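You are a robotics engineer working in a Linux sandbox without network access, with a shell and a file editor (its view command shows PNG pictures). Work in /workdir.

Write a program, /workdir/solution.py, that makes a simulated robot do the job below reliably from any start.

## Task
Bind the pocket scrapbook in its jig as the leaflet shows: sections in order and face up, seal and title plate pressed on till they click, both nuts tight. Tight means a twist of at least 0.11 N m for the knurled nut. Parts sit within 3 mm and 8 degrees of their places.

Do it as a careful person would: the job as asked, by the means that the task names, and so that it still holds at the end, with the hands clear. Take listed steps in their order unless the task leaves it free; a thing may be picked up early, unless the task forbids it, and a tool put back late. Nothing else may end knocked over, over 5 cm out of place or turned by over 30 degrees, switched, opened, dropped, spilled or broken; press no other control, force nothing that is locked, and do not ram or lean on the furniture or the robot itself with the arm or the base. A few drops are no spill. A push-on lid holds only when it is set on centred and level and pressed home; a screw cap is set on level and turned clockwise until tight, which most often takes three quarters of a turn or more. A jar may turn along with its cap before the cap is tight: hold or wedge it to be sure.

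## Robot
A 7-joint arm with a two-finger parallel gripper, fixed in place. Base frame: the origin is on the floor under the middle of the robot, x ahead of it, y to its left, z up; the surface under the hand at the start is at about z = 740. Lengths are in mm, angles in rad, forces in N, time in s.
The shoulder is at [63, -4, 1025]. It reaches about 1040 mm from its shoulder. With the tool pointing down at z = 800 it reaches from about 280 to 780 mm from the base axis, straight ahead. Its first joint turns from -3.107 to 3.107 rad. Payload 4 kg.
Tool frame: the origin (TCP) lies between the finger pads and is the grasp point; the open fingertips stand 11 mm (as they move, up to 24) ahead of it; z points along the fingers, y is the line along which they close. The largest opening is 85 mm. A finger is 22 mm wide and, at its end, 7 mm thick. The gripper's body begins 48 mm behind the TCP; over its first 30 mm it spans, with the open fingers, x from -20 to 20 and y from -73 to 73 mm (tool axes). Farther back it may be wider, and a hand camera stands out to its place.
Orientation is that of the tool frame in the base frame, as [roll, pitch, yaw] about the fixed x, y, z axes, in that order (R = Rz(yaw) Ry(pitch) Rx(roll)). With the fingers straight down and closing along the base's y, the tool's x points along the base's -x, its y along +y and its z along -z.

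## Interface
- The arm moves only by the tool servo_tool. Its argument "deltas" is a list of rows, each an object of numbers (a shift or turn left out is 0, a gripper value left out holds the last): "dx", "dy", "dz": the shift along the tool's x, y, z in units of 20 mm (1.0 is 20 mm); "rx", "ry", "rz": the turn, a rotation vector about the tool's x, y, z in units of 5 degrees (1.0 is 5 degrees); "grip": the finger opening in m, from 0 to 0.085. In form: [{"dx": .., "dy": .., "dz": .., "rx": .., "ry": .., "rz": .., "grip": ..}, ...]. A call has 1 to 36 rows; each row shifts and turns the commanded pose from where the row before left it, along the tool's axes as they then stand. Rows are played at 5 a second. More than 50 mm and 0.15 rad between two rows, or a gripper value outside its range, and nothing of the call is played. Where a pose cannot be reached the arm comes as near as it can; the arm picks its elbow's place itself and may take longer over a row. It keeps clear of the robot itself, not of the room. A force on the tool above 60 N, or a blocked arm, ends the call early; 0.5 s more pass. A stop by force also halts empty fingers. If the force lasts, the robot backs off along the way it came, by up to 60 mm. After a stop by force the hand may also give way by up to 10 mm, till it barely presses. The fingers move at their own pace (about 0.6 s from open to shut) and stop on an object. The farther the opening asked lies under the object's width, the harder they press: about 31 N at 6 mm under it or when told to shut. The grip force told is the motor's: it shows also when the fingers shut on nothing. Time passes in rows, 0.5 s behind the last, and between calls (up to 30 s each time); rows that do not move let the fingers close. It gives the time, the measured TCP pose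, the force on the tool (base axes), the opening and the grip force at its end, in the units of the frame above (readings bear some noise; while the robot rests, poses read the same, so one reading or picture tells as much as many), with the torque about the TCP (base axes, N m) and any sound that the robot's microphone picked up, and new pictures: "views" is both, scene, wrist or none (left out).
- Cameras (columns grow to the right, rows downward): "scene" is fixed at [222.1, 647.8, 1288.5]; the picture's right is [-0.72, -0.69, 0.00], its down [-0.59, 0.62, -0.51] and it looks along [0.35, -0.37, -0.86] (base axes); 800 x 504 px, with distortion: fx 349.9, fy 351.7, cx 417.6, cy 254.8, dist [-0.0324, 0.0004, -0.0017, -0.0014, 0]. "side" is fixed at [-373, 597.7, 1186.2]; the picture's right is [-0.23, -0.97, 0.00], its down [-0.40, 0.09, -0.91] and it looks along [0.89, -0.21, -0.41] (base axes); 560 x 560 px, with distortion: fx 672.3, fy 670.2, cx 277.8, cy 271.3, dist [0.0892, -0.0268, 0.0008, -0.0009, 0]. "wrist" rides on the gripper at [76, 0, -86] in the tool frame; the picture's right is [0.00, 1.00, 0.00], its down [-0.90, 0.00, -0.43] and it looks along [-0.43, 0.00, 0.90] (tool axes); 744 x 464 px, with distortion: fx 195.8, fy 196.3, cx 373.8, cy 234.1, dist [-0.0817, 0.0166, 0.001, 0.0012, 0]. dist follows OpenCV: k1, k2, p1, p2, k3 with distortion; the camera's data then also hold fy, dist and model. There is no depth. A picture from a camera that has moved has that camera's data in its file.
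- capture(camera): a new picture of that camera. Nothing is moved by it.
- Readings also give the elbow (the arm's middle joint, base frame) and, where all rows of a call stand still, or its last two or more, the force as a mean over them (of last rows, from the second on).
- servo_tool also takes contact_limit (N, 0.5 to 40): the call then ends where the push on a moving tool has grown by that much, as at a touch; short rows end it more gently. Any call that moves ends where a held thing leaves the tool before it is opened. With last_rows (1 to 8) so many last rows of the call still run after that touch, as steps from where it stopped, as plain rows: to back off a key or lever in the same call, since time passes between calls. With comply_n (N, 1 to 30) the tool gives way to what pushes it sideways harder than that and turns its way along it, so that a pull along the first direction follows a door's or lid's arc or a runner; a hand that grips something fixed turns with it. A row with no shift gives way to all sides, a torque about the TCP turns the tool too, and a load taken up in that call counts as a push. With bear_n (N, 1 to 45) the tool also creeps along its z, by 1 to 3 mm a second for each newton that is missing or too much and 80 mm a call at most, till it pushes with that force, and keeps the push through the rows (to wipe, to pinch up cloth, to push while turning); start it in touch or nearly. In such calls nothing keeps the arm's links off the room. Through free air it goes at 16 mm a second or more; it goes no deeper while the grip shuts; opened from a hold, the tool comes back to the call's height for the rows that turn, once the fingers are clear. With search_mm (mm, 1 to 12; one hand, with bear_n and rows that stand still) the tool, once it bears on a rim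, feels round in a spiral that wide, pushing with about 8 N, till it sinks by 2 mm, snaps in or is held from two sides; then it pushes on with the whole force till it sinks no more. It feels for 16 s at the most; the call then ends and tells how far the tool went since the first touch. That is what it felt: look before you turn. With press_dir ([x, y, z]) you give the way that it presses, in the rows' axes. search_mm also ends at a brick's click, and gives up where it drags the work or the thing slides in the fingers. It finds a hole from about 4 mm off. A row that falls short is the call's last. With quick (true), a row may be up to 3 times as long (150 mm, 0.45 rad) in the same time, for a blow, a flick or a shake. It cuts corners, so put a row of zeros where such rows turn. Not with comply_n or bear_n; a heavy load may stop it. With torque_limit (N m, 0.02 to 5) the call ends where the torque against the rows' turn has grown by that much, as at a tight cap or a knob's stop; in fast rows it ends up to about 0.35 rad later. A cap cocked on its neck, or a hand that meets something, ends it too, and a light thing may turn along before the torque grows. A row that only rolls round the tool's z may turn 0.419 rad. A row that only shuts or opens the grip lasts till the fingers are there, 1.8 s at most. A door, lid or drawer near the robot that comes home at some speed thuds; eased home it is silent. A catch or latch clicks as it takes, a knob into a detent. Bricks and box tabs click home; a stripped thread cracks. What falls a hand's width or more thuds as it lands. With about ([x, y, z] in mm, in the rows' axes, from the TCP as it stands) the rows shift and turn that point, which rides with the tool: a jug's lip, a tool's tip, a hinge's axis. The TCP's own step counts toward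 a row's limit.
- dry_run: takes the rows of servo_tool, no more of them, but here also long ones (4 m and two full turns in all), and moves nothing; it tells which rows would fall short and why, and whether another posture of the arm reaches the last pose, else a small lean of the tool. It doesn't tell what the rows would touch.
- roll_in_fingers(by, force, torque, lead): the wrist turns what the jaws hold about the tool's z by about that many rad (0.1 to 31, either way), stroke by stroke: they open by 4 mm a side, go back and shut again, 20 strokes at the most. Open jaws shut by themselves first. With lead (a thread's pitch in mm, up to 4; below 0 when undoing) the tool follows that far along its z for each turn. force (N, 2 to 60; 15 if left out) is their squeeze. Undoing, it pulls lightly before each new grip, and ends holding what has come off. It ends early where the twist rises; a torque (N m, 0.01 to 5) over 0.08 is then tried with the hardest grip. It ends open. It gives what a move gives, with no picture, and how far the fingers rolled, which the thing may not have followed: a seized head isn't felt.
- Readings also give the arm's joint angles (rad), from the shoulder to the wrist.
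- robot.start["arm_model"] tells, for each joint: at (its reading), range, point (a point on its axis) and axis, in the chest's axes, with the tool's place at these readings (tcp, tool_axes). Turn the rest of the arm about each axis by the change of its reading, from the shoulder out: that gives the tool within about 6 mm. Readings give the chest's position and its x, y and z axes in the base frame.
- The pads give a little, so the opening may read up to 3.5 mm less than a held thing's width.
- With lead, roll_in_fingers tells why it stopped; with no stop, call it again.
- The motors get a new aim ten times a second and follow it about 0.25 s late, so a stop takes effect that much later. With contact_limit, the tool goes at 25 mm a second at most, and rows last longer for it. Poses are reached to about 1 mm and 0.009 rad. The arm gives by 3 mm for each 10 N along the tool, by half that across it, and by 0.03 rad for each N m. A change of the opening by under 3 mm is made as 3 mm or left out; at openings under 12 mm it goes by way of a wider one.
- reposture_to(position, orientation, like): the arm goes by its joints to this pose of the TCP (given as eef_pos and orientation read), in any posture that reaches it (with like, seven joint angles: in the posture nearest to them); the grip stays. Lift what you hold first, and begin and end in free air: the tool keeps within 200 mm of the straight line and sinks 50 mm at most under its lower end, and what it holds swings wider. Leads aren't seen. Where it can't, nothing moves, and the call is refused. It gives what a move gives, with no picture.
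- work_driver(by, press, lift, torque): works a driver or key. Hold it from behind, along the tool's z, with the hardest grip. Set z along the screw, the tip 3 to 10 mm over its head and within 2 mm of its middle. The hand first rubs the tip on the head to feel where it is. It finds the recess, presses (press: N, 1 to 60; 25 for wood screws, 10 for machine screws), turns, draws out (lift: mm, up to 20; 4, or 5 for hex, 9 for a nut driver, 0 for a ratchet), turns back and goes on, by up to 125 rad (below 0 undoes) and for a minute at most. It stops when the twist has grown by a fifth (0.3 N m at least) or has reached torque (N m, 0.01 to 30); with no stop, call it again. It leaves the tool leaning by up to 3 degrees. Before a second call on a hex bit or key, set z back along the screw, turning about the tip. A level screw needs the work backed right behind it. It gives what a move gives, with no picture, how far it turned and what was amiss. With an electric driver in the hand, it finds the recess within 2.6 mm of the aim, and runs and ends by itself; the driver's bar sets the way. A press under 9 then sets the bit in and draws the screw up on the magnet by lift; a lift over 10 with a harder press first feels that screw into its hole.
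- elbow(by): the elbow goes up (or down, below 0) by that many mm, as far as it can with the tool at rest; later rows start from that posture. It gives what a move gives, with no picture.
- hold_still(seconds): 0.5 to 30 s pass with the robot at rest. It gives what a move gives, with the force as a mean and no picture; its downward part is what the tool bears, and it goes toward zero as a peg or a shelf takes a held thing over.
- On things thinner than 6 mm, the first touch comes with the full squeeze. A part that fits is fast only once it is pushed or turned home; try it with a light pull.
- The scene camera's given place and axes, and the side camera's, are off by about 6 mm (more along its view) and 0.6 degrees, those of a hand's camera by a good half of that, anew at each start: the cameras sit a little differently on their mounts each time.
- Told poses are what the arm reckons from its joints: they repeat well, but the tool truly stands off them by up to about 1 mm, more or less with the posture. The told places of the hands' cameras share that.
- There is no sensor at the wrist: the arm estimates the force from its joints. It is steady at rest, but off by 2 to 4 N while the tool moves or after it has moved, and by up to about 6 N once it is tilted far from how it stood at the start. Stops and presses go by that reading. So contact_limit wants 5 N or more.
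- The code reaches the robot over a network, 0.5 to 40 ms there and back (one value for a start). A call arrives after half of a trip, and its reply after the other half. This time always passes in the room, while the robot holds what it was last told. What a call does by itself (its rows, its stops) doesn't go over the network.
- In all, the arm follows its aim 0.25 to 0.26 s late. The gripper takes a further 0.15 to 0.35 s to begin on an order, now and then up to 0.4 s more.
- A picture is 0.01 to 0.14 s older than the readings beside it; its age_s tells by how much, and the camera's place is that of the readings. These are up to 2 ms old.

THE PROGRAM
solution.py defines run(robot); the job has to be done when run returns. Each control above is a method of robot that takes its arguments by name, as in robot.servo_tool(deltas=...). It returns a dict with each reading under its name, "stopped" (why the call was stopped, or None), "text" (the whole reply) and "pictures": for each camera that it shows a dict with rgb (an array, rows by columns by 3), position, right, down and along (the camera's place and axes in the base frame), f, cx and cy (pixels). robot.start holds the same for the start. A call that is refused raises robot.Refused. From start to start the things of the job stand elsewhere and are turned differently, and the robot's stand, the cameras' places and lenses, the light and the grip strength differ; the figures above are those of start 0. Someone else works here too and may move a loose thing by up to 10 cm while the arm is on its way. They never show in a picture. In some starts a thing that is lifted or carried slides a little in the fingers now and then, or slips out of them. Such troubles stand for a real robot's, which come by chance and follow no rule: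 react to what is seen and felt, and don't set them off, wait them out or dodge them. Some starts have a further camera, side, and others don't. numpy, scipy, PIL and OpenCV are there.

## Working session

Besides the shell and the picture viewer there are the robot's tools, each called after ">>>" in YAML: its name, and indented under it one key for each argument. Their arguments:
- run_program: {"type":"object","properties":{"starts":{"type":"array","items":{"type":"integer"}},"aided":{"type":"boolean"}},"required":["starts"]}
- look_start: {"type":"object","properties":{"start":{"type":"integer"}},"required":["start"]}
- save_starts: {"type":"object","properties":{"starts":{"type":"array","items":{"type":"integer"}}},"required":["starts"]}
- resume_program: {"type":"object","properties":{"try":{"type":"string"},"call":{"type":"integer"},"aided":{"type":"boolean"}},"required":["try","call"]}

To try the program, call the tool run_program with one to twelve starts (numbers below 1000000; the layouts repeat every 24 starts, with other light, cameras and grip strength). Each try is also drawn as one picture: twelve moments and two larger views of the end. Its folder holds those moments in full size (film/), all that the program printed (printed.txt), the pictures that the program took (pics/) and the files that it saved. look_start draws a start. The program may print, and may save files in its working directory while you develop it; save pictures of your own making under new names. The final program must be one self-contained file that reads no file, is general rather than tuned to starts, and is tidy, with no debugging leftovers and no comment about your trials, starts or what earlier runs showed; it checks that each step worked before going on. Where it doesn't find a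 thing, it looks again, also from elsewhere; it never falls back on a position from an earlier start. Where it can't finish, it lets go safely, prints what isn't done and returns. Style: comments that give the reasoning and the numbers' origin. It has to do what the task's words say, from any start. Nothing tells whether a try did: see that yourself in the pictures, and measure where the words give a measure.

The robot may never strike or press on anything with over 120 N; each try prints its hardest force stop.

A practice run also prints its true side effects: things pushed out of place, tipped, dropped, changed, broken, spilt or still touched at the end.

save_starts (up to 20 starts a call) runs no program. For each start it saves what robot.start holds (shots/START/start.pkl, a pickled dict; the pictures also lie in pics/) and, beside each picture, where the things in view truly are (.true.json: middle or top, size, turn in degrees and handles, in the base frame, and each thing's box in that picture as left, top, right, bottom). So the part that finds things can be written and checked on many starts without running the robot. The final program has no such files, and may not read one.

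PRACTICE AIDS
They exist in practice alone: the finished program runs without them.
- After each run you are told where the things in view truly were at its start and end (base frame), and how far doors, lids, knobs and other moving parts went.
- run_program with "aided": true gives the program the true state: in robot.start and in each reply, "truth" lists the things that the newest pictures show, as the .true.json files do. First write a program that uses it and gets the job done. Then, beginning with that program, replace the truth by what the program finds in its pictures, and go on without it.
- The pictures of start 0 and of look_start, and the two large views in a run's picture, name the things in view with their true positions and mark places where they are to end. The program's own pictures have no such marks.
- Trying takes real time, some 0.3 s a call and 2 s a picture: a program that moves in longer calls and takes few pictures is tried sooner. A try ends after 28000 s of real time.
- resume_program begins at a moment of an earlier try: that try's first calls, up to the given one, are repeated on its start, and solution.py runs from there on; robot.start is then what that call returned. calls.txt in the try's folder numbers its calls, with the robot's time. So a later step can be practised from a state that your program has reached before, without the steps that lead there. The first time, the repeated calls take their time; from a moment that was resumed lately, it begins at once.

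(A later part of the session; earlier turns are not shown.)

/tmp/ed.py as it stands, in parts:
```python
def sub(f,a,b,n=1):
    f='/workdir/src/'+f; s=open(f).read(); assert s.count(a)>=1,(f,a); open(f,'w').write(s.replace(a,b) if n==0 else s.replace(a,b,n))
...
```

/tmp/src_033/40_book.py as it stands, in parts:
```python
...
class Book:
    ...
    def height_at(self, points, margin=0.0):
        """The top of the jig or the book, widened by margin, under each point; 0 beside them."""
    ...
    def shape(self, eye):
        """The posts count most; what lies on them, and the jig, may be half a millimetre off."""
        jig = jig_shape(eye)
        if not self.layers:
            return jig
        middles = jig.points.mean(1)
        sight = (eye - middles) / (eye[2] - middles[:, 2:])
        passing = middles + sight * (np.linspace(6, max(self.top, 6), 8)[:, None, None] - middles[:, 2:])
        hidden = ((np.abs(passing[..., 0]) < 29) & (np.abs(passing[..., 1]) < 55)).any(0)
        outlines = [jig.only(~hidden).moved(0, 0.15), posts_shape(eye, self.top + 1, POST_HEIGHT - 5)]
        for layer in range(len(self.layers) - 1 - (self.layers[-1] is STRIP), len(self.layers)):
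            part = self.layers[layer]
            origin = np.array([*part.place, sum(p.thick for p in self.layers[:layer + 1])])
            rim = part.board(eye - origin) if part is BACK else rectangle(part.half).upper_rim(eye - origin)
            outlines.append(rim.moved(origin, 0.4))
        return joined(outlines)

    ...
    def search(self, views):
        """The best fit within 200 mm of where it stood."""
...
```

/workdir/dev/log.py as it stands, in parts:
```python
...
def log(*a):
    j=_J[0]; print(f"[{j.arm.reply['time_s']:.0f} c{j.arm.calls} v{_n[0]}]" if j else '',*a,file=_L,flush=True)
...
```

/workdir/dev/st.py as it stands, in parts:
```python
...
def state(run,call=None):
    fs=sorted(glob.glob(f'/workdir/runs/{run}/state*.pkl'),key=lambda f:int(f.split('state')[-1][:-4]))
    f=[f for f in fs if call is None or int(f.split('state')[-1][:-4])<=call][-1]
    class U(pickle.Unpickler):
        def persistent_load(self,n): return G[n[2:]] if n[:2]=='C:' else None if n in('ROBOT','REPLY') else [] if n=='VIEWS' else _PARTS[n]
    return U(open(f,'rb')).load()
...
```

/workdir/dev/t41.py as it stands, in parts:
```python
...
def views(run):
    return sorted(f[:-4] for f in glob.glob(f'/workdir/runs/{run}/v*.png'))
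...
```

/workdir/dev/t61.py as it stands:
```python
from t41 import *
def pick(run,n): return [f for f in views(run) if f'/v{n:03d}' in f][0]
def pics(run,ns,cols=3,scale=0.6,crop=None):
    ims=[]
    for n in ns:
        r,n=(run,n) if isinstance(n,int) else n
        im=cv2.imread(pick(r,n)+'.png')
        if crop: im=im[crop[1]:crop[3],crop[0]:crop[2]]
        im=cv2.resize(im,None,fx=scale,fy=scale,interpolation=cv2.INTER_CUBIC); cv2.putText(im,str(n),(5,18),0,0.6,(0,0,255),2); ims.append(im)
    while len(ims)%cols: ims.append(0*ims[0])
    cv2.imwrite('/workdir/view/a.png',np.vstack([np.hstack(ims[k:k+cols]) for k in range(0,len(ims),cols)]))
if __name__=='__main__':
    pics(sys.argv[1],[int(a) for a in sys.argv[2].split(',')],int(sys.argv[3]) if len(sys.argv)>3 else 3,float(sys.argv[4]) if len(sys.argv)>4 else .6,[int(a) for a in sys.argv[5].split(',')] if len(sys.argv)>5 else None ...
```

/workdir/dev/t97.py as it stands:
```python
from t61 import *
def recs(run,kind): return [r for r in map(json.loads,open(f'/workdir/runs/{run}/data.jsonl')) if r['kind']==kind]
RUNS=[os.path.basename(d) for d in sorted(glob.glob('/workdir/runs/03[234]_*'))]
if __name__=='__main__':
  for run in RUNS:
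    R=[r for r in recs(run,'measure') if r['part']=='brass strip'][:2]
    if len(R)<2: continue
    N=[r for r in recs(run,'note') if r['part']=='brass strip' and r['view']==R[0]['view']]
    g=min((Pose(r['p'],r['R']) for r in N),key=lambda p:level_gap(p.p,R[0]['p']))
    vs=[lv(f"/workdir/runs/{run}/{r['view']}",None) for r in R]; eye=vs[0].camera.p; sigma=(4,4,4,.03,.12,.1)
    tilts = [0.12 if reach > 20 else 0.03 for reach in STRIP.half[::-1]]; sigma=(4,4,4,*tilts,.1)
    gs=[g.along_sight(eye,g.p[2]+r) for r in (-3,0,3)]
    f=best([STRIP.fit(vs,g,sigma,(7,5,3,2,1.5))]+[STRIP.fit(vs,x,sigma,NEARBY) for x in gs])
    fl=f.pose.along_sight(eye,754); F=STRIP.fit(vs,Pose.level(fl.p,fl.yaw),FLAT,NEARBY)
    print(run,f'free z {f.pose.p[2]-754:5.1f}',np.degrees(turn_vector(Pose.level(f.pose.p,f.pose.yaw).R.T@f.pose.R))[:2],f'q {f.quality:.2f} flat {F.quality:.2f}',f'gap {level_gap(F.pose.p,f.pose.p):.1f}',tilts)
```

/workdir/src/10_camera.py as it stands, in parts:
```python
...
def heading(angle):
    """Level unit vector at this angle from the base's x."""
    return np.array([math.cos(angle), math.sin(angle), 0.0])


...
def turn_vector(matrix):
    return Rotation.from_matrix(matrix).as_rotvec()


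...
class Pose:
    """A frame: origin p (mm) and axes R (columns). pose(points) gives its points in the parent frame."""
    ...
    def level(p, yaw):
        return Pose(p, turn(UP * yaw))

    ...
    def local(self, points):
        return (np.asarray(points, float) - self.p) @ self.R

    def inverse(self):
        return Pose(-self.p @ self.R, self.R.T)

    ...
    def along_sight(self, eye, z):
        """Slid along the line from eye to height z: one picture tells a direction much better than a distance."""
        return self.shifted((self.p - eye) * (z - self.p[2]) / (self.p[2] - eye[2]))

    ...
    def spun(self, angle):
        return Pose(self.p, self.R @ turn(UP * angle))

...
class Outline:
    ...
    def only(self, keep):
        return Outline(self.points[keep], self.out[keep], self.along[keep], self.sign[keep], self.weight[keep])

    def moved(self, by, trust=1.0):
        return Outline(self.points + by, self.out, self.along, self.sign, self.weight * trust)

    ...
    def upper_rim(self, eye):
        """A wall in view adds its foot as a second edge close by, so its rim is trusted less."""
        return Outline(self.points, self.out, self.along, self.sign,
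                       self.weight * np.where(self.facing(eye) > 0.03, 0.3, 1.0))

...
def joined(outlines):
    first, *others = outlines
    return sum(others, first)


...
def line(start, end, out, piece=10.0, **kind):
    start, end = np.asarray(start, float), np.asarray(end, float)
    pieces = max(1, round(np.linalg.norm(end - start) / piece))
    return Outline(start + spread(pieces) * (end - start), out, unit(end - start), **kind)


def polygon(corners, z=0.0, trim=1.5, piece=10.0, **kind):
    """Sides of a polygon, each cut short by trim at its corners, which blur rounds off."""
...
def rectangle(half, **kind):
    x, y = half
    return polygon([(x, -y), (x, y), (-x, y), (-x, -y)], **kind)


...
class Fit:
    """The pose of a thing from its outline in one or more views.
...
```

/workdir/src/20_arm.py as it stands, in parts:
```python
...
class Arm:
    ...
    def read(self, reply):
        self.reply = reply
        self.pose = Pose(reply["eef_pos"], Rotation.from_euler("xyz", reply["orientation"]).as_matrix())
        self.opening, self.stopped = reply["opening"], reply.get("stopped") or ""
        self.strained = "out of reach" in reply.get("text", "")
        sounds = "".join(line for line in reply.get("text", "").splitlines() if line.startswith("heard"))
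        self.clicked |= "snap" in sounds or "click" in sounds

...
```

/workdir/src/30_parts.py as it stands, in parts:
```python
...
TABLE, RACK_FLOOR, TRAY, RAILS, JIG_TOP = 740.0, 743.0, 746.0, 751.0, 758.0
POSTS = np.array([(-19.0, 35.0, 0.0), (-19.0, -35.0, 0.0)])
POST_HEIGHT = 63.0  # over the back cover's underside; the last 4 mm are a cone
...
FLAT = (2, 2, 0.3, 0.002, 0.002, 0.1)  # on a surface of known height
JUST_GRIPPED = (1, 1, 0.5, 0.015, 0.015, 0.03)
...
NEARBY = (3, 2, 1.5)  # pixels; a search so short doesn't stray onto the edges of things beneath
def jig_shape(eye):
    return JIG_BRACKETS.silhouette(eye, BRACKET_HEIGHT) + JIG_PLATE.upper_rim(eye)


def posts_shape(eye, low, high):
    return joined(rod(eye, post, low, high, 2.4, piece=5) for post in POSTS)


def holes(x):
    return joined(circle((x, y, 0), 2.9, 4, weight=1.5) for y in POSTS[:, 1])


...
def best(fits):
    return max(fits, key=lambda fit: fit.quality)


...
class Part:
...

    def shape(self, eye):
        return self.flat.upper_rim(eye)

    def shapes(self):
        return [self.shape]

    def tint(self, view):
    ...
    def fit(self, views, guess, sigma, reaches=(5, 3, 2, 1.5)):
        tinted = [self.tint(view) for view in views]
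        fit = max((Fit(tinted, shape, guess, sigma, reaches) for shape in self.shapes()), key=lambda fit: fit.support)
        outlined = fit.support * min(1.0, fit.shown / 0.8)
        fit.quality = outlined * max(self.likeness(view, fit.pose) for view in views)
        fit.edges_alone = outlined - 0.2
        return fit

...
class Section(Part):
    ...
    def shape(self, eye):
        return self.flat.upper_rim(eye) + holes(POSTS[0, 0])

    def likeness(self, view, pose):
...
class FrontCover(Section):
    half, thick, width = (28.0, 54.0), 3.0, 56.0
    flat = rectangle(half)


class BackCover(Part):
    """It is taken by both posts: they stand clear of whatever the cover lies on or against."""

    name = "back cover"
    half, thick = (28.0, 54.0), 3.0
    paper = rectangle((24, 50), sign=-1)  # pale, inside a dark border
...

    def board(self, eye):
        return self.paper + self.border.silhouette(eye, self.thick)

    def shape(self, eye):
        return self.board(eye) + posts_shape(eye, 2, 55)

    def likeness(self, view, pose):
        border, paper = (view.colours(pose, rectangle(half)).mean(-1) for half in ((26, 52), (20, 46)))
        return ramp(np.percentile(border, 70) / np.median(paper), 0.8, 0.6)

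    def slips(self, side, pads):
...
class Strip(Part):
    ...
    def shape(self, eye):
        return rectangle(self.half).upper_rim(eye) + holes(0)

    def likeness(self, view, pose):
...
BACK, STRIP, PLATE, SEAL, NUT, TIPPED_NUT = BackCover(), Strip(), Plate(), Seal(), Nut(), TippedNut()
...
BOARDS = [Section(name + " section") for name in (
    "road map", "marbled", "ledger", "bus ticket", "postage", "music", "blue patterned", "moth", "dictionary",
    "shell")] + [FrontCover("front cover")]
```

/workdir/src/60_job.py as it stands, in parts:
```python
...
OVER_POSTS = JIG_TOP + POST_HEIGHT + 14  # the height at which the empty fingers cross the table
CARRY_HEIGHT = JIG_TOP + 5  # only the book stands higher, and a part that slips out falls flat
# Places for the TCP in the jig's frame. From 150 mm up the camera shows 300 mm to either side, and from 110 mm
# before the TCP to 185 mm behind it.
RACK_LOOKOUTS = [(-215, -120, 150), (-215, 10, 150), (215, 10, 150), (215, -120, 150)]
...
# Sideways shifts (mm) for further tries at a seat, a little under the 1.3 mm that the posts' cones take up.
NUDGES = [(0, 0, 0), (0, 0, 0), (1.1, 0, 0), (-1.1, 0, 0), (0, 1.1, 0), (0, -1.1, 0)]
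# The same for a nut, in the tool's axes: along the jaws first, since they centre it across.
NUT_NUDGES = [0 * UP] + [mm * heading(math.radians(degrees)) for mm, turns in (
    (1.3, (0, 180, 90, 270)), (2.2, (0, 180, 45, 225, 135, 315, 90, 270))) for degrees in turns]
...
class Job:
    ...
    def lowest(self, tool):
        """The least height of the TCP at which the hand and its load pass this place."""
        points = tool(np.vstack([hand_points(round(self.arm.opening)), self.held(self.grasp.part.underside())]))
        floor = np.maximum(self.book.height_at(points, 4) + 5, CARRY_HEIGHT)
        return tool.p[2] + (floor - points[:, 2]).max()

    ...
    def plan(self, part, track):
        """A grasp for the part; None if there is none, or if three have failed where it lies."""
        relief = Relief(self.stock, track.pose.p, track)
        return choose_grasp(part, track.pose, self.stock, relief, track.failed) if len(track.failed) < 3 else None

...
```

```bash
cd /workdir/dev && cat > t124.py <<'E'
from t122 import *
X,Y=heading(0),heading(math.pi/2)
FC=BOARDS[-1]
def mk(x1,hy,dz,sign=0,wi=1,wp=1):
    spine=line((-28,-52.5,0),(-28,52.5,0),-X)+joined(line((-26.5,s*54,0),(-11,s*54,0),s*Y,8) for s in(-1,1))
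    paper=line((x1,-52,dz),(x1,52,dz),X,sign=sign)+joined(line((-8,s*hy,dz),(x1-1.5,s*hy,dz),s*Y,sign=sign,weight=wp) for s in(-1,1))
    inner=line((-9.5,-52,dz),(-9.5,52,dz),-X,sign=-1,weight=wi)
    return lambda eye:(spine+paper).upper_rim(eye)+inner+holes(-19)
def mk2(x1,hy,dz,sign=-1):
    paper=polygon([(x1,-hy),(x1,hy),(-9.5,hy),(-9.5,-hy)],z=dz,sign=sign)
    spine=polygon([(-9.5,-54),(-9.5,54),(-28,54),(-28,-54)]); spine=spine.only(spine.out[:,0,0]<.5)
    return lambda eye:spine.upper_rim(eye)+paper+holes(-19)
def ev(name,sh):
    FC.shape=sh; A=[];B=[]
    for run,vs,h,p in D:
        if run=='033_start171': continue
        g=Pose.level(p.along_sight(vs[0].camera.p,754).p,p.yaw)
        f=best([FC.fit(vs,g,(4,4,4,.12,.12,.1),(7,5,3,2,1.5))]+[FC.fit(vs,g.along_sight(vs[0].camera.p,754+r),(4,4,4,.12,.12,.1),NEARBY) for r in(-3,0,3)])
        fl=FC.fit(vs,g,FLAT,NEARBY)
        A.append([f.pose.p[2]-754,*np.degrees(turn_vector(Pose.level(f.pose.p,f.pose.yaw).R.T@f.pose.R))[:2],f.support,fl.support])
        k=FC.fit([h],fl.pose,JUST_GRIPPED,NEARBY); d=fl.pose.inverse()@k.pose
        B.append([*d.p,*np.degrees(turn_vector(d.R)),k.support])
    md=lambda a:(np.median(a,0),1.48*np.median(np.abs(a-np.median(a,0)),0))
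    print(name,'\n  free',*md(np.array(A)),'\n  held',*md(np.array(B)),flush=True)
if __name__=='__main__':
    ev('old',lambda eye:FC.flat.upper_rim(eye)+holes(-19))
    ev('a',mk(27.3,53.4,0.2))
    ev('b',mk(27.3,53.4,0.2,-1))
    ev('c',mk2(27.3,53.3,0.2))
    ev('d',mk2(27.3,53.3,0.0))
    ev('e',mk2(27.3,53.1,0.0))
    ev('f',mk2(27.3,53.5,0.3))
E
python t124.py
```

```text
old 
  free [-1.28 -0.58  3.56  0.81  0.75] [0.47 0.43 1.68 0.05 0.06] 
  held [ 0.14 -0.41  0.07 -0.37  0.64  0.04  0.84] [0.7  0.27 0.27 0.26 0.7  0.2  0.05]
a 
  free [-0.06  0.1   0.91  0.84  0.83] [0.39 0.24 0.74 0.03 0.04] 
  held [ 0.13 -0.07  0.36  0.01  0.17 -0.01  0.87] [0.96 0.33 0.23 0.18 0.57 0.2  0.03]
b 
  free [-0.25  0.21  1.15  0.84  0.82] [0.42 0.19 0.54 0.04 0.04] 
  held [ 0.16  0.07  0.29  0.1   0.56 -0.02  0.87] [0.89 0.28 0.26 0.15 0.48 0.19 0.04]
c 
  free [-0.23  0.25  0.85  0.84  0.83] [0.43 0.25 0.71 0.05 0.04] 
  held [ 0.14 -0.07  0.28  0.12  0.41 -0.03  0.88] [0.89 0.25 0.26 0.13 0.39 0.17 0.04]
d 
  free [-0.11  0.25  0.53  0.84  0.83] [0.42 0.27 0.67 0.05 0.04] 
  held [ 0.12 -0.07  0.32  0.1   0.2  -0.04  0.87] [0.89 0.24 0.29 0.15 0.4  0.18 0.04]
e 
  free [-0.04  0.1   0.36  0.85  0.85] [0.38 0.17 0.65 0.04 0.04] 
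  held [ 0.12  0.04  0.38  0.02  0.27 -0.02  0.89] [0.84 0.26 0.27 0.16 0.43 0.18 0.04]
f 
  free [-0.28  0.38  1.14  0.82  0.8 ] [0.43 0.26 0.7  0.04 0.04] 
  held [ 0.14 -0.13  0.22  0.18  0.48 -0.04  0.85] [0.9  0.35 0.25 0.1  0.47 0.14 0.04]
```

```bash
cd /workdir && cp -r src /tmp/src_035 && cat /tmp/ed.py && python - <<'E'
import sys; sys.path.insert(0,'/tmp')
from ed import *
sub('30_parts.py','''    def shape(self, eye):
        return self.flat.upper_rim(eye)

    def shapes(self):
        return [self.shape]
''','''    def board(self, eye):
        """Its outline as seen from eye, without holes or posts."""
        return rectangle(self.half).upper_rim(eye)

    def shape(self, eye):
        return self.board(eye)

    def shapes(self):
        return [self.shape]
''')
sub('30_parts.py','''        return self.flat.upper_rim(eye) + holes(POSTS[0, 0])
''','''        return self.board(eye) + holes(POSTS[0, 0])
''')
sub('30_parts.py','''    half, thick, width = (28.0, 54.0), 3.0, 56.0
    flat = rectangle(half)

''','''    half, thick, width = (28.0, 54.0), 3.0, 56.0
    flat = rectangle(half)
    paper = polygon([(27.3, -53.1), (27.3, 53.1), (-9.5, 53.1), (-9.5, -53.1)], sign=-1)  # pale, on a dark board
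    spine = polygon([(-9.5, -54), (-9.5, 54), (-28, 54), (-28, -54)])

    def board(self, eye):
        return self.paper + self.spine.only(self.spine.out[:, 0, 0] < 0.5).upper_rim(eye)

''')
sub('30_parts.py','''        return rectangle(self.half).upper_rim(eye) + holes(0)
''','''        return self.board(eye) + holes(0)
''')
sub('40_book.py','''            rim = part.board(eye - origin) if part is BACK else rectangle(part.half).upper_rim(eye - origin)
            outlines.append(rim.moved(origin, 0.4))
''','''            outlines.append(part.board(eye - origin).moved(origin, 0.4))
''')
E
cd dev && cat > t125.py <<'E'
from st import *
import re
RUNS=[os.path.basename(d) for d in sorted(glob.glob('/workdir/runs/03[345]_*'))]
FC=BOARDS[-1]; new=FC.board; old=lambda eye:FC.flat.upper_rim(eye)
out={}
for run in RUNS:
    L=open(f'/workdir/runs/{run}/log.txt').read()
    for step,pat in (('strip','== thread brass strip'),('nut','== screw_on_nut'),('plate','== press_on title')):
        m=re.search(r'\[\d+ c(\d+) v(\d+)\] '+pat,L)
        if not m: continue
        job=state(run,int(m[1])); b=job.book
        m2=re.search(r'\[\d+ c(\d+) v(\d+)\]   bookfit 2',L[m.start():])
        if not m2: continue
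        fs=[f for f in views(run) if 'view_book' in f and int(f.split('/v')[-1][:3])<int(m2[2])][-2:]
        vs=[lv(f,None) for f in fs]
        posts=Fit(vs,lambda eye:posts_shape(eye,b.top+1,POST_HEIGHT-5)+jig_shape(eye).moved(0,.15),b.pose,(3,3,.1,.001,.001,.05))
        row=[]
        for sh in(old,new):
            FC.board=sh; f=b.fit(vs,b.pose); row+=[*b.pose.local(f.pose((-19,0,0)))[:2]+(19,0),math.degrees(f.pose.yaw-b.pose.yaw),f.support]
        out.setdefault(step,[]).append(row)
for k,a in out.items():
    a=np.array(a); print(k,len(a),'\n',np.median(a,0),'\n',1.48*np.median(np.abs(a-np.median(a,0)),0))
E
python t125.py
```

```text
def sub(f,a,b,n=1):
    f='/workdir/src/'+f; s=open(f).read(); assert s.count(a)>=1,(f,a); open(f,'w').write(s.replace(a,b) if n==0 else s.replace(a,b,n))
def cut(f,a,b,new):
    f='/workdir/src/'+f; s=open(f).read(); i=s.index(a); j=s.index(b,i+1) if b else len(s); open(f,'w').write(s[:i]+new+s[j:])
strip 34 
 [-0.19  0.    0.58  0.72 -0.22  0.4   0.52  0.65] 
 [0.34 0.3  0.37 0.03 0.33 0.34 0.36 0.03]
nut 32 
 [-0.08 -0.16 -0.05  0.71 -0.04  0.12  0.04  0.61] 
 [0.22 0.23 0.33 0.04 0.23 0.47 0.32 0.04]
plate 35 
 [ 0.3   0.02 -0.08  0.76  0.26  0.09 -0.11  0.78] 
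 [0.39 0.26 0.26 0.04 0.3  0.43 0.36 0.07]
```

```bash
cd /workdir/dev && cat > t125.py <<'E'
from st import *
import re
RUNS=[os.path.basename(d) for d in sorted(glob.glob('/workdir/runs/03[345]_*'))]
FC=BOARDS[-1]; new=FC.board; old=lambda eye:FC.flat.upper_rim(eye)
sp=lambda eye:FC.spine.only(FC.spine.out[:,0,0]<.5).upper_rim(eye)
out={}
for run in RUNS:
    L=open(f'/workdir/runs/{run}/log.txt').read()
    for step,pat in (('music','== thread music'),('front','== thread front'),('strip','== thread brass strip'),('nut','== screw_on_nut'),('plate','== press_on title')):
        m=re.search(r'\[\d+ c(\d+) v(\d+)\] '+pat,L)
        if not m: continue
        job=state(run,int(m[1])); b=job.book
        m2=re.search(r'\[\d+ c(\d+) v(\d+)\]   bookfit 2',L[m.start():])
        if not m2: continue
        fs=[f for f in views(run) if 'view_book' in f and int(f.split('/v')[-1][:3])<int(m2[2])][-2:]
        vs=[lv(f,None) for f in fs]
        def jig(eye):
            o=b.shape(eye); return o.only(o.points[:,0,2]<6).moved(0,6)
        ref=Fit(vs,jig,b.pose,(3,3,.1,.001,.001,.05)).pose
        row=[]
        for sh in(old,new,sp):
            FC.board=sh; f=b.fit(vs,b.pose); row+=[*ref.local(f.pose((-19,0,0)))[:2]+(19,0),math.degrees(f.pose.yaw-ref.yaw),f.pose.p[2]-758,f.support]
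        out.setdefault(step,[]).append(row)
for k,a in out.items():
    a=np.array(a); print(k,len(a),'\n',np.median(a,0),'\n',1.48*np.median(np.abs(a-np.median(a,0)),0))
E
python t125.py
```

```text
music 36 
 [ 0.05  0.16 -0.1   0.36  0.74  0.05  0.16 -0.1   0.36  0.74  0.05  0.16 -0.1   0.36  0.74] 
 [0.29 0.28 0.15 0.32 0.04 0.29 0.28 0.15 0.32 0.04 0.29 0.28 0.15 0.32 0.04]
front 35 
 [0.28 0.35 0.01 0.41 0.77 0.28 0.35 0.01 0.41 0.77 0.28 0.35 0.01 0.41 0.77] 
 [0.24 0.35 0.16 0.25 0.04 0.24 0.35 0.16 0.25 0.04 0.24 0.35 0.16 0.25 0.04]
strip 34 
 [ 0.48  0.51  0.38 -0.35  0.72  0.41  0.98  0.4  -0.19  0.65  0.37  0.62  0.24 -0.33  0.74] 
 [0.2  0.27 0.23 0.28 0.03 0.18 0.26 0.24 0.37 0.03 0.14 0.28 0.16 0.2  0.04]
nut 32 
 [ 0.4   0.38  0.33 -0.26  0.71  0.45  0.71  0.41 -0.17  0.61  0.37  0.26  0.28 -0.17  0.72] 
 [0.41 0.34 0.26 0.33 0.04 0.4  0.44 0.24 0.26 0.04 0.42 0.47 0.25 0.26 0.04]
plate 35 
 [ 0.46  0.44 -0.29 -0.03  0.76  0.46  0.54 -0.26  0.03  0.78  0.53  0.51 -0.34  0.01  0.79] 
 [0.5  0.35 0.25 0.36 0.04 0.43 0.41 0.39 0.37 0.07 0.5  0.29 0.26 0.24 0.04]
```

```bash
cd /workdir && python - <<'E'
import sys; sys.path.insert(0,'/tmp')
from ed import *
sub('40_book.py','''            outlines.append(part.board(eye - origin).moved(origin, 0.4))
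''','''            rim = part.board(eye - origin) if part is BACK else rectangle(part.half).upper_rim(eye - origin)
            outlines.append(rim.moved(origin, 0.4))
''')
sub('30_parts.py','''    def board(self, eye):
        """Its outline as seen from eye, without holes or posts."""
        return rectangle(self.half).upper_rim(eye)

    def shape(self, eye):
        return self.board(eye)
''','''    def shape(self, eye):
        return self.flat.upper_rim(eye)
''')
sub('30_parts.py','''        return self.board(eye) + holes(POSTS[0, 0])
''','''        return self.flat.upper_rim(eye) + holes(POSTS[0, 0])
''')
sub('30_parts.py','''    def board(self, eye):
        return self.paper + self.spine.only(self.spine.out[:, 0, 0] < 0.5).upper_rim(eye)
''','''    def shape(self, eye):
        return self.paper + self.spine.only(self.spine.out[:, 0, 0] < 0.5).upper_rim(eye) + holes(POSTS[0, 0])
''')
sub('30_parts.py','''        return self.board(eye) + holes(0)
''','''        return rectangle(self.half).upper_rim(eye) + holes(0)
''')
sub('60_job.py','''NUDGES = [(0, 0, 0), (0, 0, 0), (1.1, 0, 0), (-1.1, 0, 0), (0, 1.1, 0), (0, -1.1, 0)]
# The same for a nut, in the tool's axes: along the jaws first, since they centre it across.
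''','''# Along the jaws comes first, since they centre a part across.
NUDGES = [(0, 0, 0), (0, 0, 0), (0, -1.1, 0), (0, 1.1, 0), (-1.1, 0, 0), (1.1, 0, 0)]
# The same for a nut, in the tool's axes.
''')
sub('60_job.py','''CARRY_HEIGHT = JIG_TOP + 5  # only the book stands higher, and a part that slips out falls flat
''','''CARRY_HEIGHT = JIG_TOP + 5  # only the book stands higher
SAG = 15.0  # mm kept under a load that crosses the book; it may slide 7 mm down the pads, and tip as much again
''')
sub('60_job.py','self.book.height_at(points, 4) + 5, CARRY','self.book.height_at(points, 4) + SAG, CARRY')
E
grep -n "min(self.half)\|min(part.half)" src/*.py; cat dev/drop.py; cat dev/build.sh; grep -n "^47[0-9]\b" runs/035_start223/calls.txt | cut -c1-150; ls runs/035_start223/state*
```

```text
src/30_parts.py:125:            if all(level_gap(fit.pose.along_sight(eye, k.pose.p[2]).p, k.pose.p) > min(self.half) for k in kept):
src/30_parts.py:136:            guesses = plan.matches(self.flat, self.yaws, 0.3, min(self.half))
src/50_stock.py:142:                return (level_gap(track.pose.p, fit.pose.p) < min(part.half) and track not in seen
src/60_job.py:390:        for eighth, (inset, cost) in itertools.product(range(8), ((2.5, 0), (0.3 * min(part.half), 200))):
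src/60_job.py:407:        opening, relief = 20 if min(part.half) > 20 else 0, Relief(stock, pose.p, track)


# ---- dev harness: drops parts on purpose, logs the truth, and goes on after a failed step
DROP=0.6
_rng=[None]; _budget=[None]; _dropped=set(); _T=open('truth.jsonl','w'); _want=[None]
def _took(r,self,part):
    key=(part,len(self.book.nuts))
    _budget[0]=int(_rng[0].integers(2,75)) if key not in _dropped and _rng[0].random()<DROP and part is not TIPPED_NUT else None
    _dropped.add(key)
hook(Job,'take',_took)
hook(Job,'let_go',before=lambda self:_budget.__setitem__(0,None))
_TN={'seal':'bee seal medallion','brass strip':'brass spine strip'}
def run(robot):
    _rng[0]=np.random.default_rng(int(abs(robot.start['pictures']['scene']['position'][0])*1000))
    servo,capture=robot.servo_tool,robot.capture
    def dropping(deltas,**k):
        j=_J[0]
        if _budget[0] is None or not j.grasp: return servo(deltas=deltas,**k)
        if _budget[0]>=len(deltas) or 'bear_n' in k:
            _budget[0]=max(_budget[0]-len(deltas),0); return servo(deltas=deltas,**k)
        n,_budget[0]=_budget[0],None
        rows=[dict(r) for r in deltas[:n+3]]; rows[n]['grip']=min(j.grasp.width+9,85)/1000
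        servo(deltas=rows,**k); servo(deltas=[{},{}]); j.arm.calls+=2
        r=dict(servo(deltas=[{}])); r['stopped']='the held thing left the tool (injected)'; _want[0]=[j.grasp.part,1]
        log('DROPPED',j.grasp.part.name,'book top',round(j.book.top),'in',[f.name for f in traceback.extract_stack() if f.name in('carry','settle','feel','put_down','approach','offer')])
        return r
    def looking(**k):
        r=capture(**k); T=r.get('truth')
        if T:
            print(json.dumps(dict(view=_n[0],truth=T)),file=_T,flush=True)
            if _want[0] and _want[0][1]:
                for t in (T.values() if isinstance(T,dict) else T):
                    if t['name']==_TN.get(_want[0][0].name,_want[0][0].name):
                        _want[0][1]=0; log('  TRUTH',P(Pose.level(t['centre'],math.radians(t['yaw']))),'tilt',t['tilt'],t['foot_top_z'])
        return r
    robot.servo_tool,robot.capture=dropping,looking
    job=Job(robot); failed=[]
    steps=[(job.find_jig,),(job.lay_back_cover,),(job.survey_boards,),*((job.thread,b) for b in BOARDS),(job.press_on,PLATE),(job.press_on,SEAL),(job.thread,STRIP),(job.screw_on_nut,),(job.screw_on_nut,)]
    for k,step in enumerate(steps):
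        try: trouble=job.attempt(*step)
        except Exception: log(traceback.format_exc()); trouble='exception'; job.recover()
        if trouble:
            log('FAILED',trouble); failed.append(getattr(step[-1],'name',step[0].__name__)); job.failed.clear(); job.withdraw()
            if k<3: break
    job.withdraw(); log('END',f'cpu {time.process_time():.0f}'); print('failed:',failed)
#!/bin/bash
# build.sh [extra files]: concatenates src/*.py (+extras) into solution.py
cd /workdir; cat src/*.py "$@" > solution.py; python -m py_compile solution.py && wc -l solution.py
470:470 606.7 s servo_tool
471:471 607.6 s servo_tool
472:472 608.7 s servo_tool
473:473 608.7 s capture
474:474 609.7 s servo_tool
475:475 613.4 s servo_tool
476:476 618.1 s servo_tool
477:477 618.1 s capture
478:478 619.3 s servo_tool
479:479 619.3 s capture
runs/035_start223/state0.pkl
runs/035_start223/state114.pkl
runs/035_start223/state146.pkl
runs/035_start223/state17.pkl
runs/035_start223/state175.pkl
runs/035_start223/state197.pkl
runs/035_start223/state241.pkl
runs/035_start223/state264.pkl
runs/035_start223/state287.pkl
runs/035_start223/state311.pkl
runs/035_start223/state334.pkl
runs/035_start223/state358.pkl
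runs/035_start223/state381.pkl
runs/035_start223/state410.pkl
runs/035_start223/state441.pkl
runs/035_start223/state46.pkl
runs/035_start223/state82.pkl
```

```bash
cd /workdir && sed -n '/== press_on title/,+32p' runs/034_start213/log.txt | cut -c1-150; ls runs/034_start213/state* | tr '\n' ' '
```

```text
[670 c488 v157] == press_on title plate cpu 103
[675 c492 v159]   bookfit 2 [0.1  0.16] -0.0 sup 0.66 shown 0.93
[677 c494 v160]   note title plate [('(51.4,-117.0,755.9 y2.0 t0.0)', 0.7)]
[680 c496 v161]   locate q 0.63 (51.3,-116.9,756.0 y2.6 t0.0) from (51.4,-117.0,755.9 y2.0 t0.0)
[681 c497 v161]  grasp title plate (51.3,-116.9,756.0 y2.6 t0.0) side 0 lean [0. 0.] roll -38 cover 4.5 open 28 at [0. 0.] doubt 5.9
[684 c500 v161]   reach_down True (51.3,-116.9,756.0 y2.6 t0.0) over goal 0.3
[686 c501 v161]   grip 8 17.8 [-1.4, 0.9, 0.6]
[686 c502 v162]   hold [ 0.02  0.   -0.27] [ 0.03 -0.11  0.03] seen [-0.36  0.   -0.28] sup 0.75 0.64 op 17.8
[687 c504 v163]   bookfit 1 [-0.09  0.73] -0.3 sup 0.58 shown 0.34
[689 c505 v163] STOP stopped in row 6: the held thing left the tool; the commanded pose is now the measured one (43.0,-87.7,792.9 y2.3 t0.3) [0.4, -0.
[689 c505 v163] SETBACK stopped in row 6: the held thing left the tool; the commanded pose is now the measured one
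[689 c505 v163]  recover NoneType (43.0,-87.7,792.9 y2.3 t0.3) 8.0
[696 c510 v165]   bookfit 2 [ 0.12 -0.34] 0.0 sup 0.68 shown 0.93
[696 c510 v165]   elbow 0.35
[701 c513 v166]   note title plate [('(48.0,-85.0,789.1 y-0.2 t0.0)', 0.65)]
[713 c515 v167]   note title plate [('(50.5,-85.9,789.1 y0.6 t0.0)', 0.65)]
[715 c517 v168]   locate q 0.03 (48.2,-85.9,784.5 y-0.5 t0.0) from (50.5,-85.9,789.1 y0.6 t0.0)
[719 c520 v169]   note title plate [('(50.6,-86.3,784.5 y-1.1 t0.0)', 0.65)]
[721 c522 v170]   locate q 0.53 (54.5,-86.4,786.9 y-0.5 t0.0) from (50.6,-86.3,784.5 y-1.1 t0.0)
[722 c523 v170]  grasp title plate (54.5,-86.4,786.9 y-0.5 t0.0) side 0 lean [0. 0.] roll -43 cover 4.5 open 28 at [0. 0.] doubt 12.0
[726 c526 v170]   reach_down True (54.5,-86.4,786.9 y-0.5 t0.0) over goal -0.3
[727 c527 v170]   grip 8 8.0 [-1.9, -0.4, -1.1]
[728 c528 v170]   grip 28 28.0 [-1.8, -0.3, -1.2]
[737 c532 v171]   note title plate []
[740 c534 v172]   note title plate []
[745 c536 v173]   note title plate []
[754 c538 v174]   note title plate []
[764 c540 v175]   note title plate []
[776 c542 v176]   note title plate []
[789 c544 v177]   note title plate []
[801 c546 v178]   note title plate []
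[814 c548 v179]   note title plate []
[827 c550 v180]   note title plate [('(-44.6,43.9,777.1 y89.3 t0.0)', 0.68)]
runs/034_start213/state0.pkl runs/034_start213/state136.pkl runs/034_start213/state161.pkl runs/034_start213/state17.pkl runs/034_start213/state184.pkl runs/034_start213/state207.pkl runs/034_start213/state254.pkl runs/034_start213/state325.pkl runs/034_start213/state350.pkl runs/034_start213/state373.pkl runs/034_start213/state420.pkl runs/034_start213/state44.pkl runs/034_start213/state444.pkl runs/034_start213/state488.pkl runs/034_start213/state85.pkl 
```

```bash
cd /workdir/dev && python t61.py 034_start213 165,166,167,169,170,171 3 1.6 220,100,540,380
```

```text
(no output)
```

View /workdir/view/a.png

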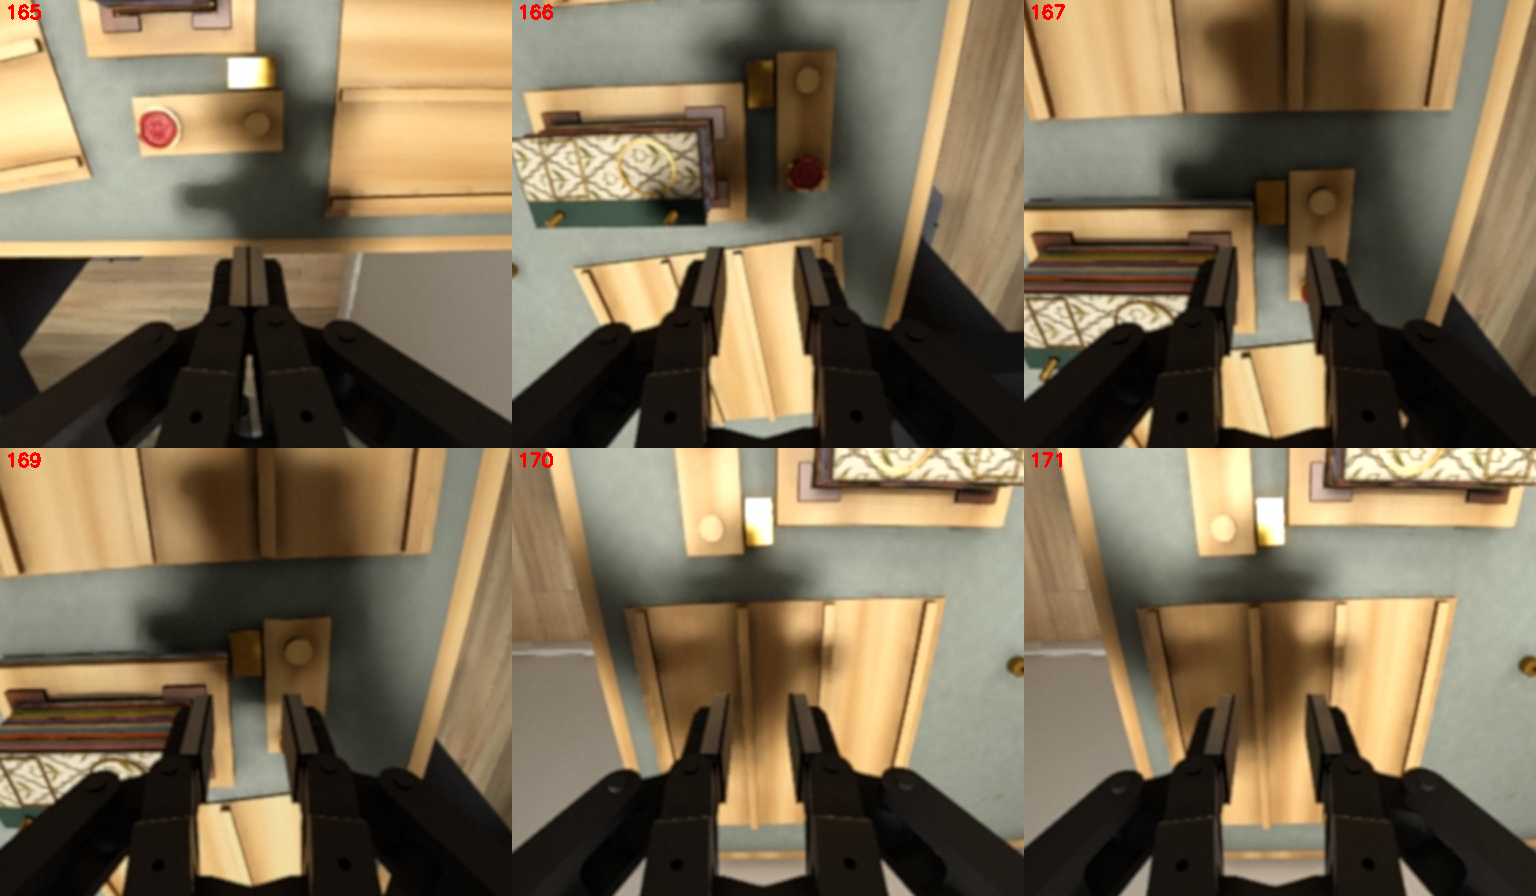

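```bash
cd /workdir/dev && cat > t126.py <<'E'
from t97 import *
RUNS=[os.path.basename(d) for d in sorted(glob.glob('/workdir/runs/03[2345]_*'))]
C=[]
for run in RUNS:
    try: R=[r for r in recs(run,'measure') if r['part']=='title plate'][:2]; H=[r for r in recs(run,'held') if r['part']=='title plate'][:2]
    except Exception: continue
    if len(R)<2 or len(H)<2: continue
    row=[]
    for r in R+H:
        v=lv(f"/workdir/runs/{run}/{r['view']}",None); p=Pose(r['p'],r['R'])
        row.append((v,p))
    C.append((run,row))
if __name__=='__main__':
    ims=[[np.uint8(255*(lambda a:a/a.max())(v.plan(p,(17,11),0.2)[0].clip(0,255)))[::-1,:,::-1] for v,p in row] for run,row in C[:24]]
    print(len(C),[np.round(p.local(v.camera.p)) for v,p in C[0][1]])
    cv2.imwrite('/workdir/view/a.png',np.hstack([np.vstack([np.hstack(r) for r in ims[k:k+9]]) for k in(0,9)]))
E
python t126.py
```

```text
42 [array([ 16.,  -5., 188.]), array([ 81.,  -0., 137.]), array([ 80.,  -3., 107.]), array([ 80.,  -3., 107.])]
```

View /workdir/view/a.png

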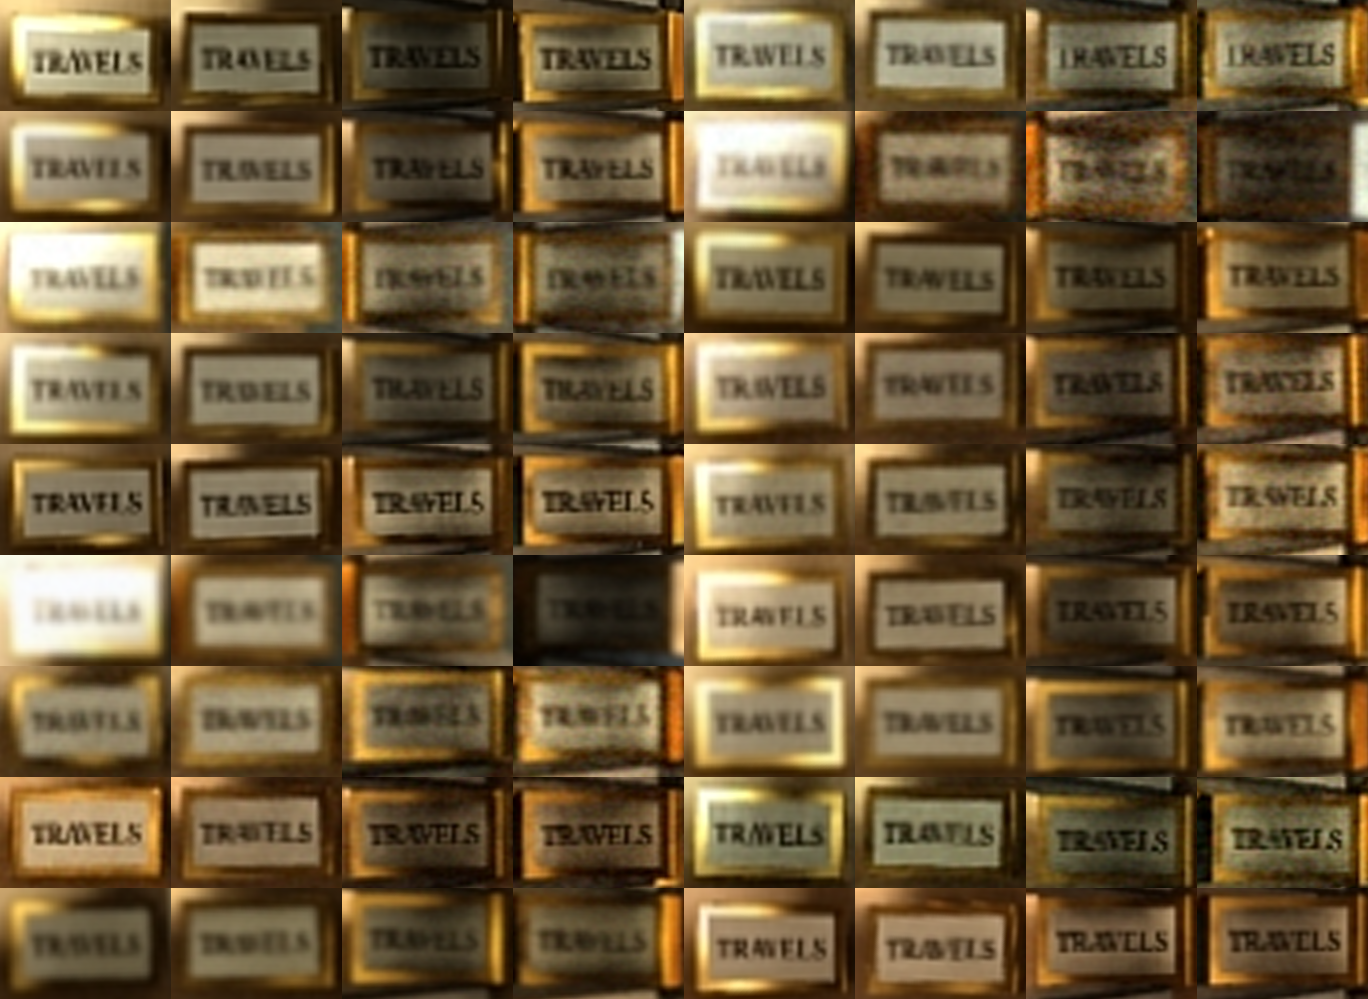

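```bash
cd /workdir/dev && cat > t127.py <<'E'
from t126 import *
def ink(v,p,step=0.25,half=(14,4.5)):
    g=np.log(np.maximum(v.plan(p,half,step)[0].mean(-1),0)+10)
    return (cv2.GaussianBlur(g,(0,0),1.2/step)-cv2.GaussianBlur(g,(0,0),.3/step)).astype(np.float32)
I=[[ink(v,p) for v,p in row] for run,row in C]
T=I[0][0][8:-8,10:-10]
for it in range(3):
    acc=[]
    for row in I:
        for a in row:
            s=cv2.matchTemplate(a,T,cv2.TM_CCOEFF_NORMED); y,x=np.unravel_index(s.argmax(),s.shape); c=a[y:y+T.shape[0],x:x+T.shape[1]]
            acc.append(c/c.std()*s.max()**2)
    T=np.mean(acc,0)
def margins(T,n):
    M=np.array([[cv2.matchTemplate(a,T,cv2.TM_CCOEFF_NORMED).max()-cv2.matchTemplate(a[::-1,::-1].copy(),T,cv2.TM_CCOEFF_NORMED).max() for a in row] for row in I])
    print(n,T.shape,'min',M.min(0),'p10',np.percentile(M,10,0),'med',np.median(M,0),'sum2 min',np.sort(M[:,:2].sum(1))[:4])
margins(T,'mean')
for size in((23,5),(31,5),(31,3),(23,3),(46,2),(31,2)):
    q=cv2.resize(T,size,interpolation=cv2.INTER_AREA); q=np.round((q-q.min())/np.ptp(q)*9)
    margins(cv2.resize(q,T.shape[::-1],interpolation=cv2.INTER_CUBIC),size)
    if size==(31,5): print([''.join(str(int(x)) for x in r) for r in q[::-1]])
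ims=[T]
for font in(cv2.FONT_HERSHEY_COMPLEX,cv2.FONT_HERSHEY_TRIPLEX,cv2.FONT_HERSHEY_SIMPLEX):
    im=np.zeros((80,400),np.uint8); cv2.putText(im,'TRAVELS',(10,60),font,2,255,3); x,y,w,h=cv2.boundingRect(im)
    g=np.pad(cv2.resize(im[y:y+h,x:x+w].astype(np.float32),(88,18),interpolation=cv2.INTER_AREA)[::-1],((2,1),(3,2)))
    g=cv2.GaussianBlur(g,(0,0),2)-cv2.GaussianBlur(g,(0,0),5); margins(g,font); ims.append(g)
cv2.imwrite('/workdir/view/a.png',cv2.resize(np.vstack([np.uint8(255*(a-a.min())/np.ptp(a))[::-1] for a in ims]),None,fx=5,fy=5))
E
python t127.py
```

```text
mean (21, 93) min [ 0.19 -0.07  0.04  0.15] p10 [0.28 0.27 0.3  0.3 ] med [0.35 0.34 0.35 0.35] sum2 min [0.25 0.34 0.5  0.55]
(23, 5) (21, 93) min [ 0.17 -0.06  0.01  0.14] p10 [0.26 0.24 0.28 0.27] med [0.34 0.35 0.34 0.32] sum2 min [0.28 0.31 0.42 0.51]
(31, 5) (21, 93) min [ 0.18 -0.05  0.06  0.16] p10 [0.27 0.25 0.28 0.28] med [0.34 0.33 0.34 0.33] sum2 min [0.29 0.33 0.46 0.51]
['2222222222222222222222222222221', '2344333321123332223443344223431', '2488557762147665335753476116751', '1255127962147656423751265005972', '1266237974346657623752386224574']
(31, 3) (21, 93) min [ 0.16 -0.03  0.02  0.14] p10 [0.23 0.22 0.24 0.23] med [0.32 0.3  0.29 0.29] sum2 min [0.28 0.29 0.36 0.44]
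(23, 3) (21, 93) min [ 0.14 -0.05  0.03  0.11] p10 [0.23 0.21 0.23 0.22] med [0.3  0.29 0.28 0.28] sum2 min [0.25 0.27 0.35 0.41]
(46, 2) (21, 93) min [ 0.11 -0.05  0.02  0.1 ] p10 [0.23 0.22 0.19 0.2 ] med [0.33 0.3  0.28 0.28] sum2 min [0.24 0.27 0.43 0.48]
(31, 2) (21, 93) min [ 0.1  -0.03  0.03  0.08] p10 [0.22 0.21 0.2  0.19] med [0.32 0.3  0.26 0.27] sum2 min [0.23 0.26 0.41 0.47]
3 (21, 93) min [ 0.04 -0.07 -0.1   0.11] p10 [0.12 0.13 0.18 0.16] med [0.19 0.19 0.26 0.26] sum2 min [0.08 0.24 0.25 0.25]
4 (21, 93) min [ 0.06 -0.08 -0.15  0.11] p10 [0.13 0.13 0.16 0.16] med [0.21 0.18 0.26 0.26] sum2 min [0.14 0.21 0.26 0.26]
0 (21, 93) min [ 0.1  -0.03  0.04  0.08] p10 [0.15 0.16 0.18 0.17] med [0.24 0.21 0.27 0.27] sum2 min [0.25 0.3  0.3  0.33]
```

```bash
cd /workdir/dev && cat > t128.py <<'E'
from t126 import *
def title(th=3,w=88,h=18):
    im=cv2.putText(np.zeros((80,400),np.uint8),'TRAVELS',(10,60),cv2.FONT_HERSHEY_SIMPLEX,2,255,th); x,y,ww,hh=cv2.boundingRect(im)
    return np.pad(cv2.resize(im[y:y+hh,x:x+ww],(w,h),interpolation=cv2.INTER_AREA)[::-1],2).astype(np.float32)
def strokes(g,a): return cv2.GaussianBlur(g,(0,0),a)-cv2.GaussianBlur(g,(0,0),5)
def reads(v,p,T):
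    g=-np.log(np.maximum(v.plan(p,(15,5),.25)[0].mean(-1),0)+10)
    return cv2.matchTemplate(strokes(g,1.5),T,cv2.TM_CCOEFF_NORMED).max()
run='034_start213'; R=[r for r in recs(run,'measure') if r['part']=='title plate'][2:]
N=[(lv(f"/workdir/runs/{run}/{r['view']}",None),Pose(r['p'],r['R'])) for r in R]
for th,w,h,a in((3,88,18,2),(3,86,17,2),(3,87,19,2),(5,88,18,1.5),(3,88,18,1.5),(3,90,18,2)):
    T=strokes(title(th,w,h),a)
    S=np.array([[[reads(v,p.spun(s),T) for s in(0,math.pi)] for v,p in row[:2]] for run,row in C])
    print(th,w,h,a,'best',np.sort(S[...,0].max(1))[[0,1,2,20]],'mean',np.sort(S[...,0].mean(1))[[0,1,2,20]],'margin',np.sort((S[...,0]-S[...,1]).mean(1))[[0,1,2,20]],'false',np.array([max(reads(v,p.spun(s),T) for s in(0,math.pi)) for v,p in N]))
E
python t128.py
```

```text
3 88 18 2 best [0.47 0.49 0.51 0.61] mean [0.42 0.46 0.48 0.58] margin [0.14 0.16 0.18 0.25] false [0.21 0.22 0.23 0.19 0.21 0.16 0.22 0.19 0.29 0.23]
3 86 17 2 best [0.49 0.51 0.53 0.61] mean [0.44 0.48 0.49 0.6 ] margin [0.12 0.19 0.2  0.26] false [0.25 0.23 0.24 0.21 0.23 0.16 0.21 0.21 0.29 0.26]
3 87 19 2 best [0.45 0.45 0.47 0.59] mean [0.42 0.43 0.44 0.56] margin [0.12 0.16 0.16 0.23] false [0.19 0.23 0.21 0.19 0.21 0.16 0.21 0.2  0.28 0.22]
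5 88 18 1.5 best [0.48 0.49 0.49 0.61] mean [0.44 0.45 0.48 0.58] margin [0.14 0.17 0.17 0.24] false [0.2  0.17 0.22 0.17 0.18 0.13 0.19 0.18 0.27 0.22]
3 88 18 1.5 best [0.43 0.43 0.43 0.57] mean [0.41 0.41 0.42 0.54] margin [0.12 0.15 0.15 0.22] false [0.17 0.18 0.2  0.16 0.17 0.14 0.18 0.17 0.25 0.19]
3 90 18 2 best [0.45 0.47 0.48 0.6 ] mean [0.43 0.43 0.47 0.58] margin [0.12 0.14 0.16 0.22] false [0.19 0.22 0.26 0.2  0.2  0.17 0.24 0.2  0.29 0.24]
```

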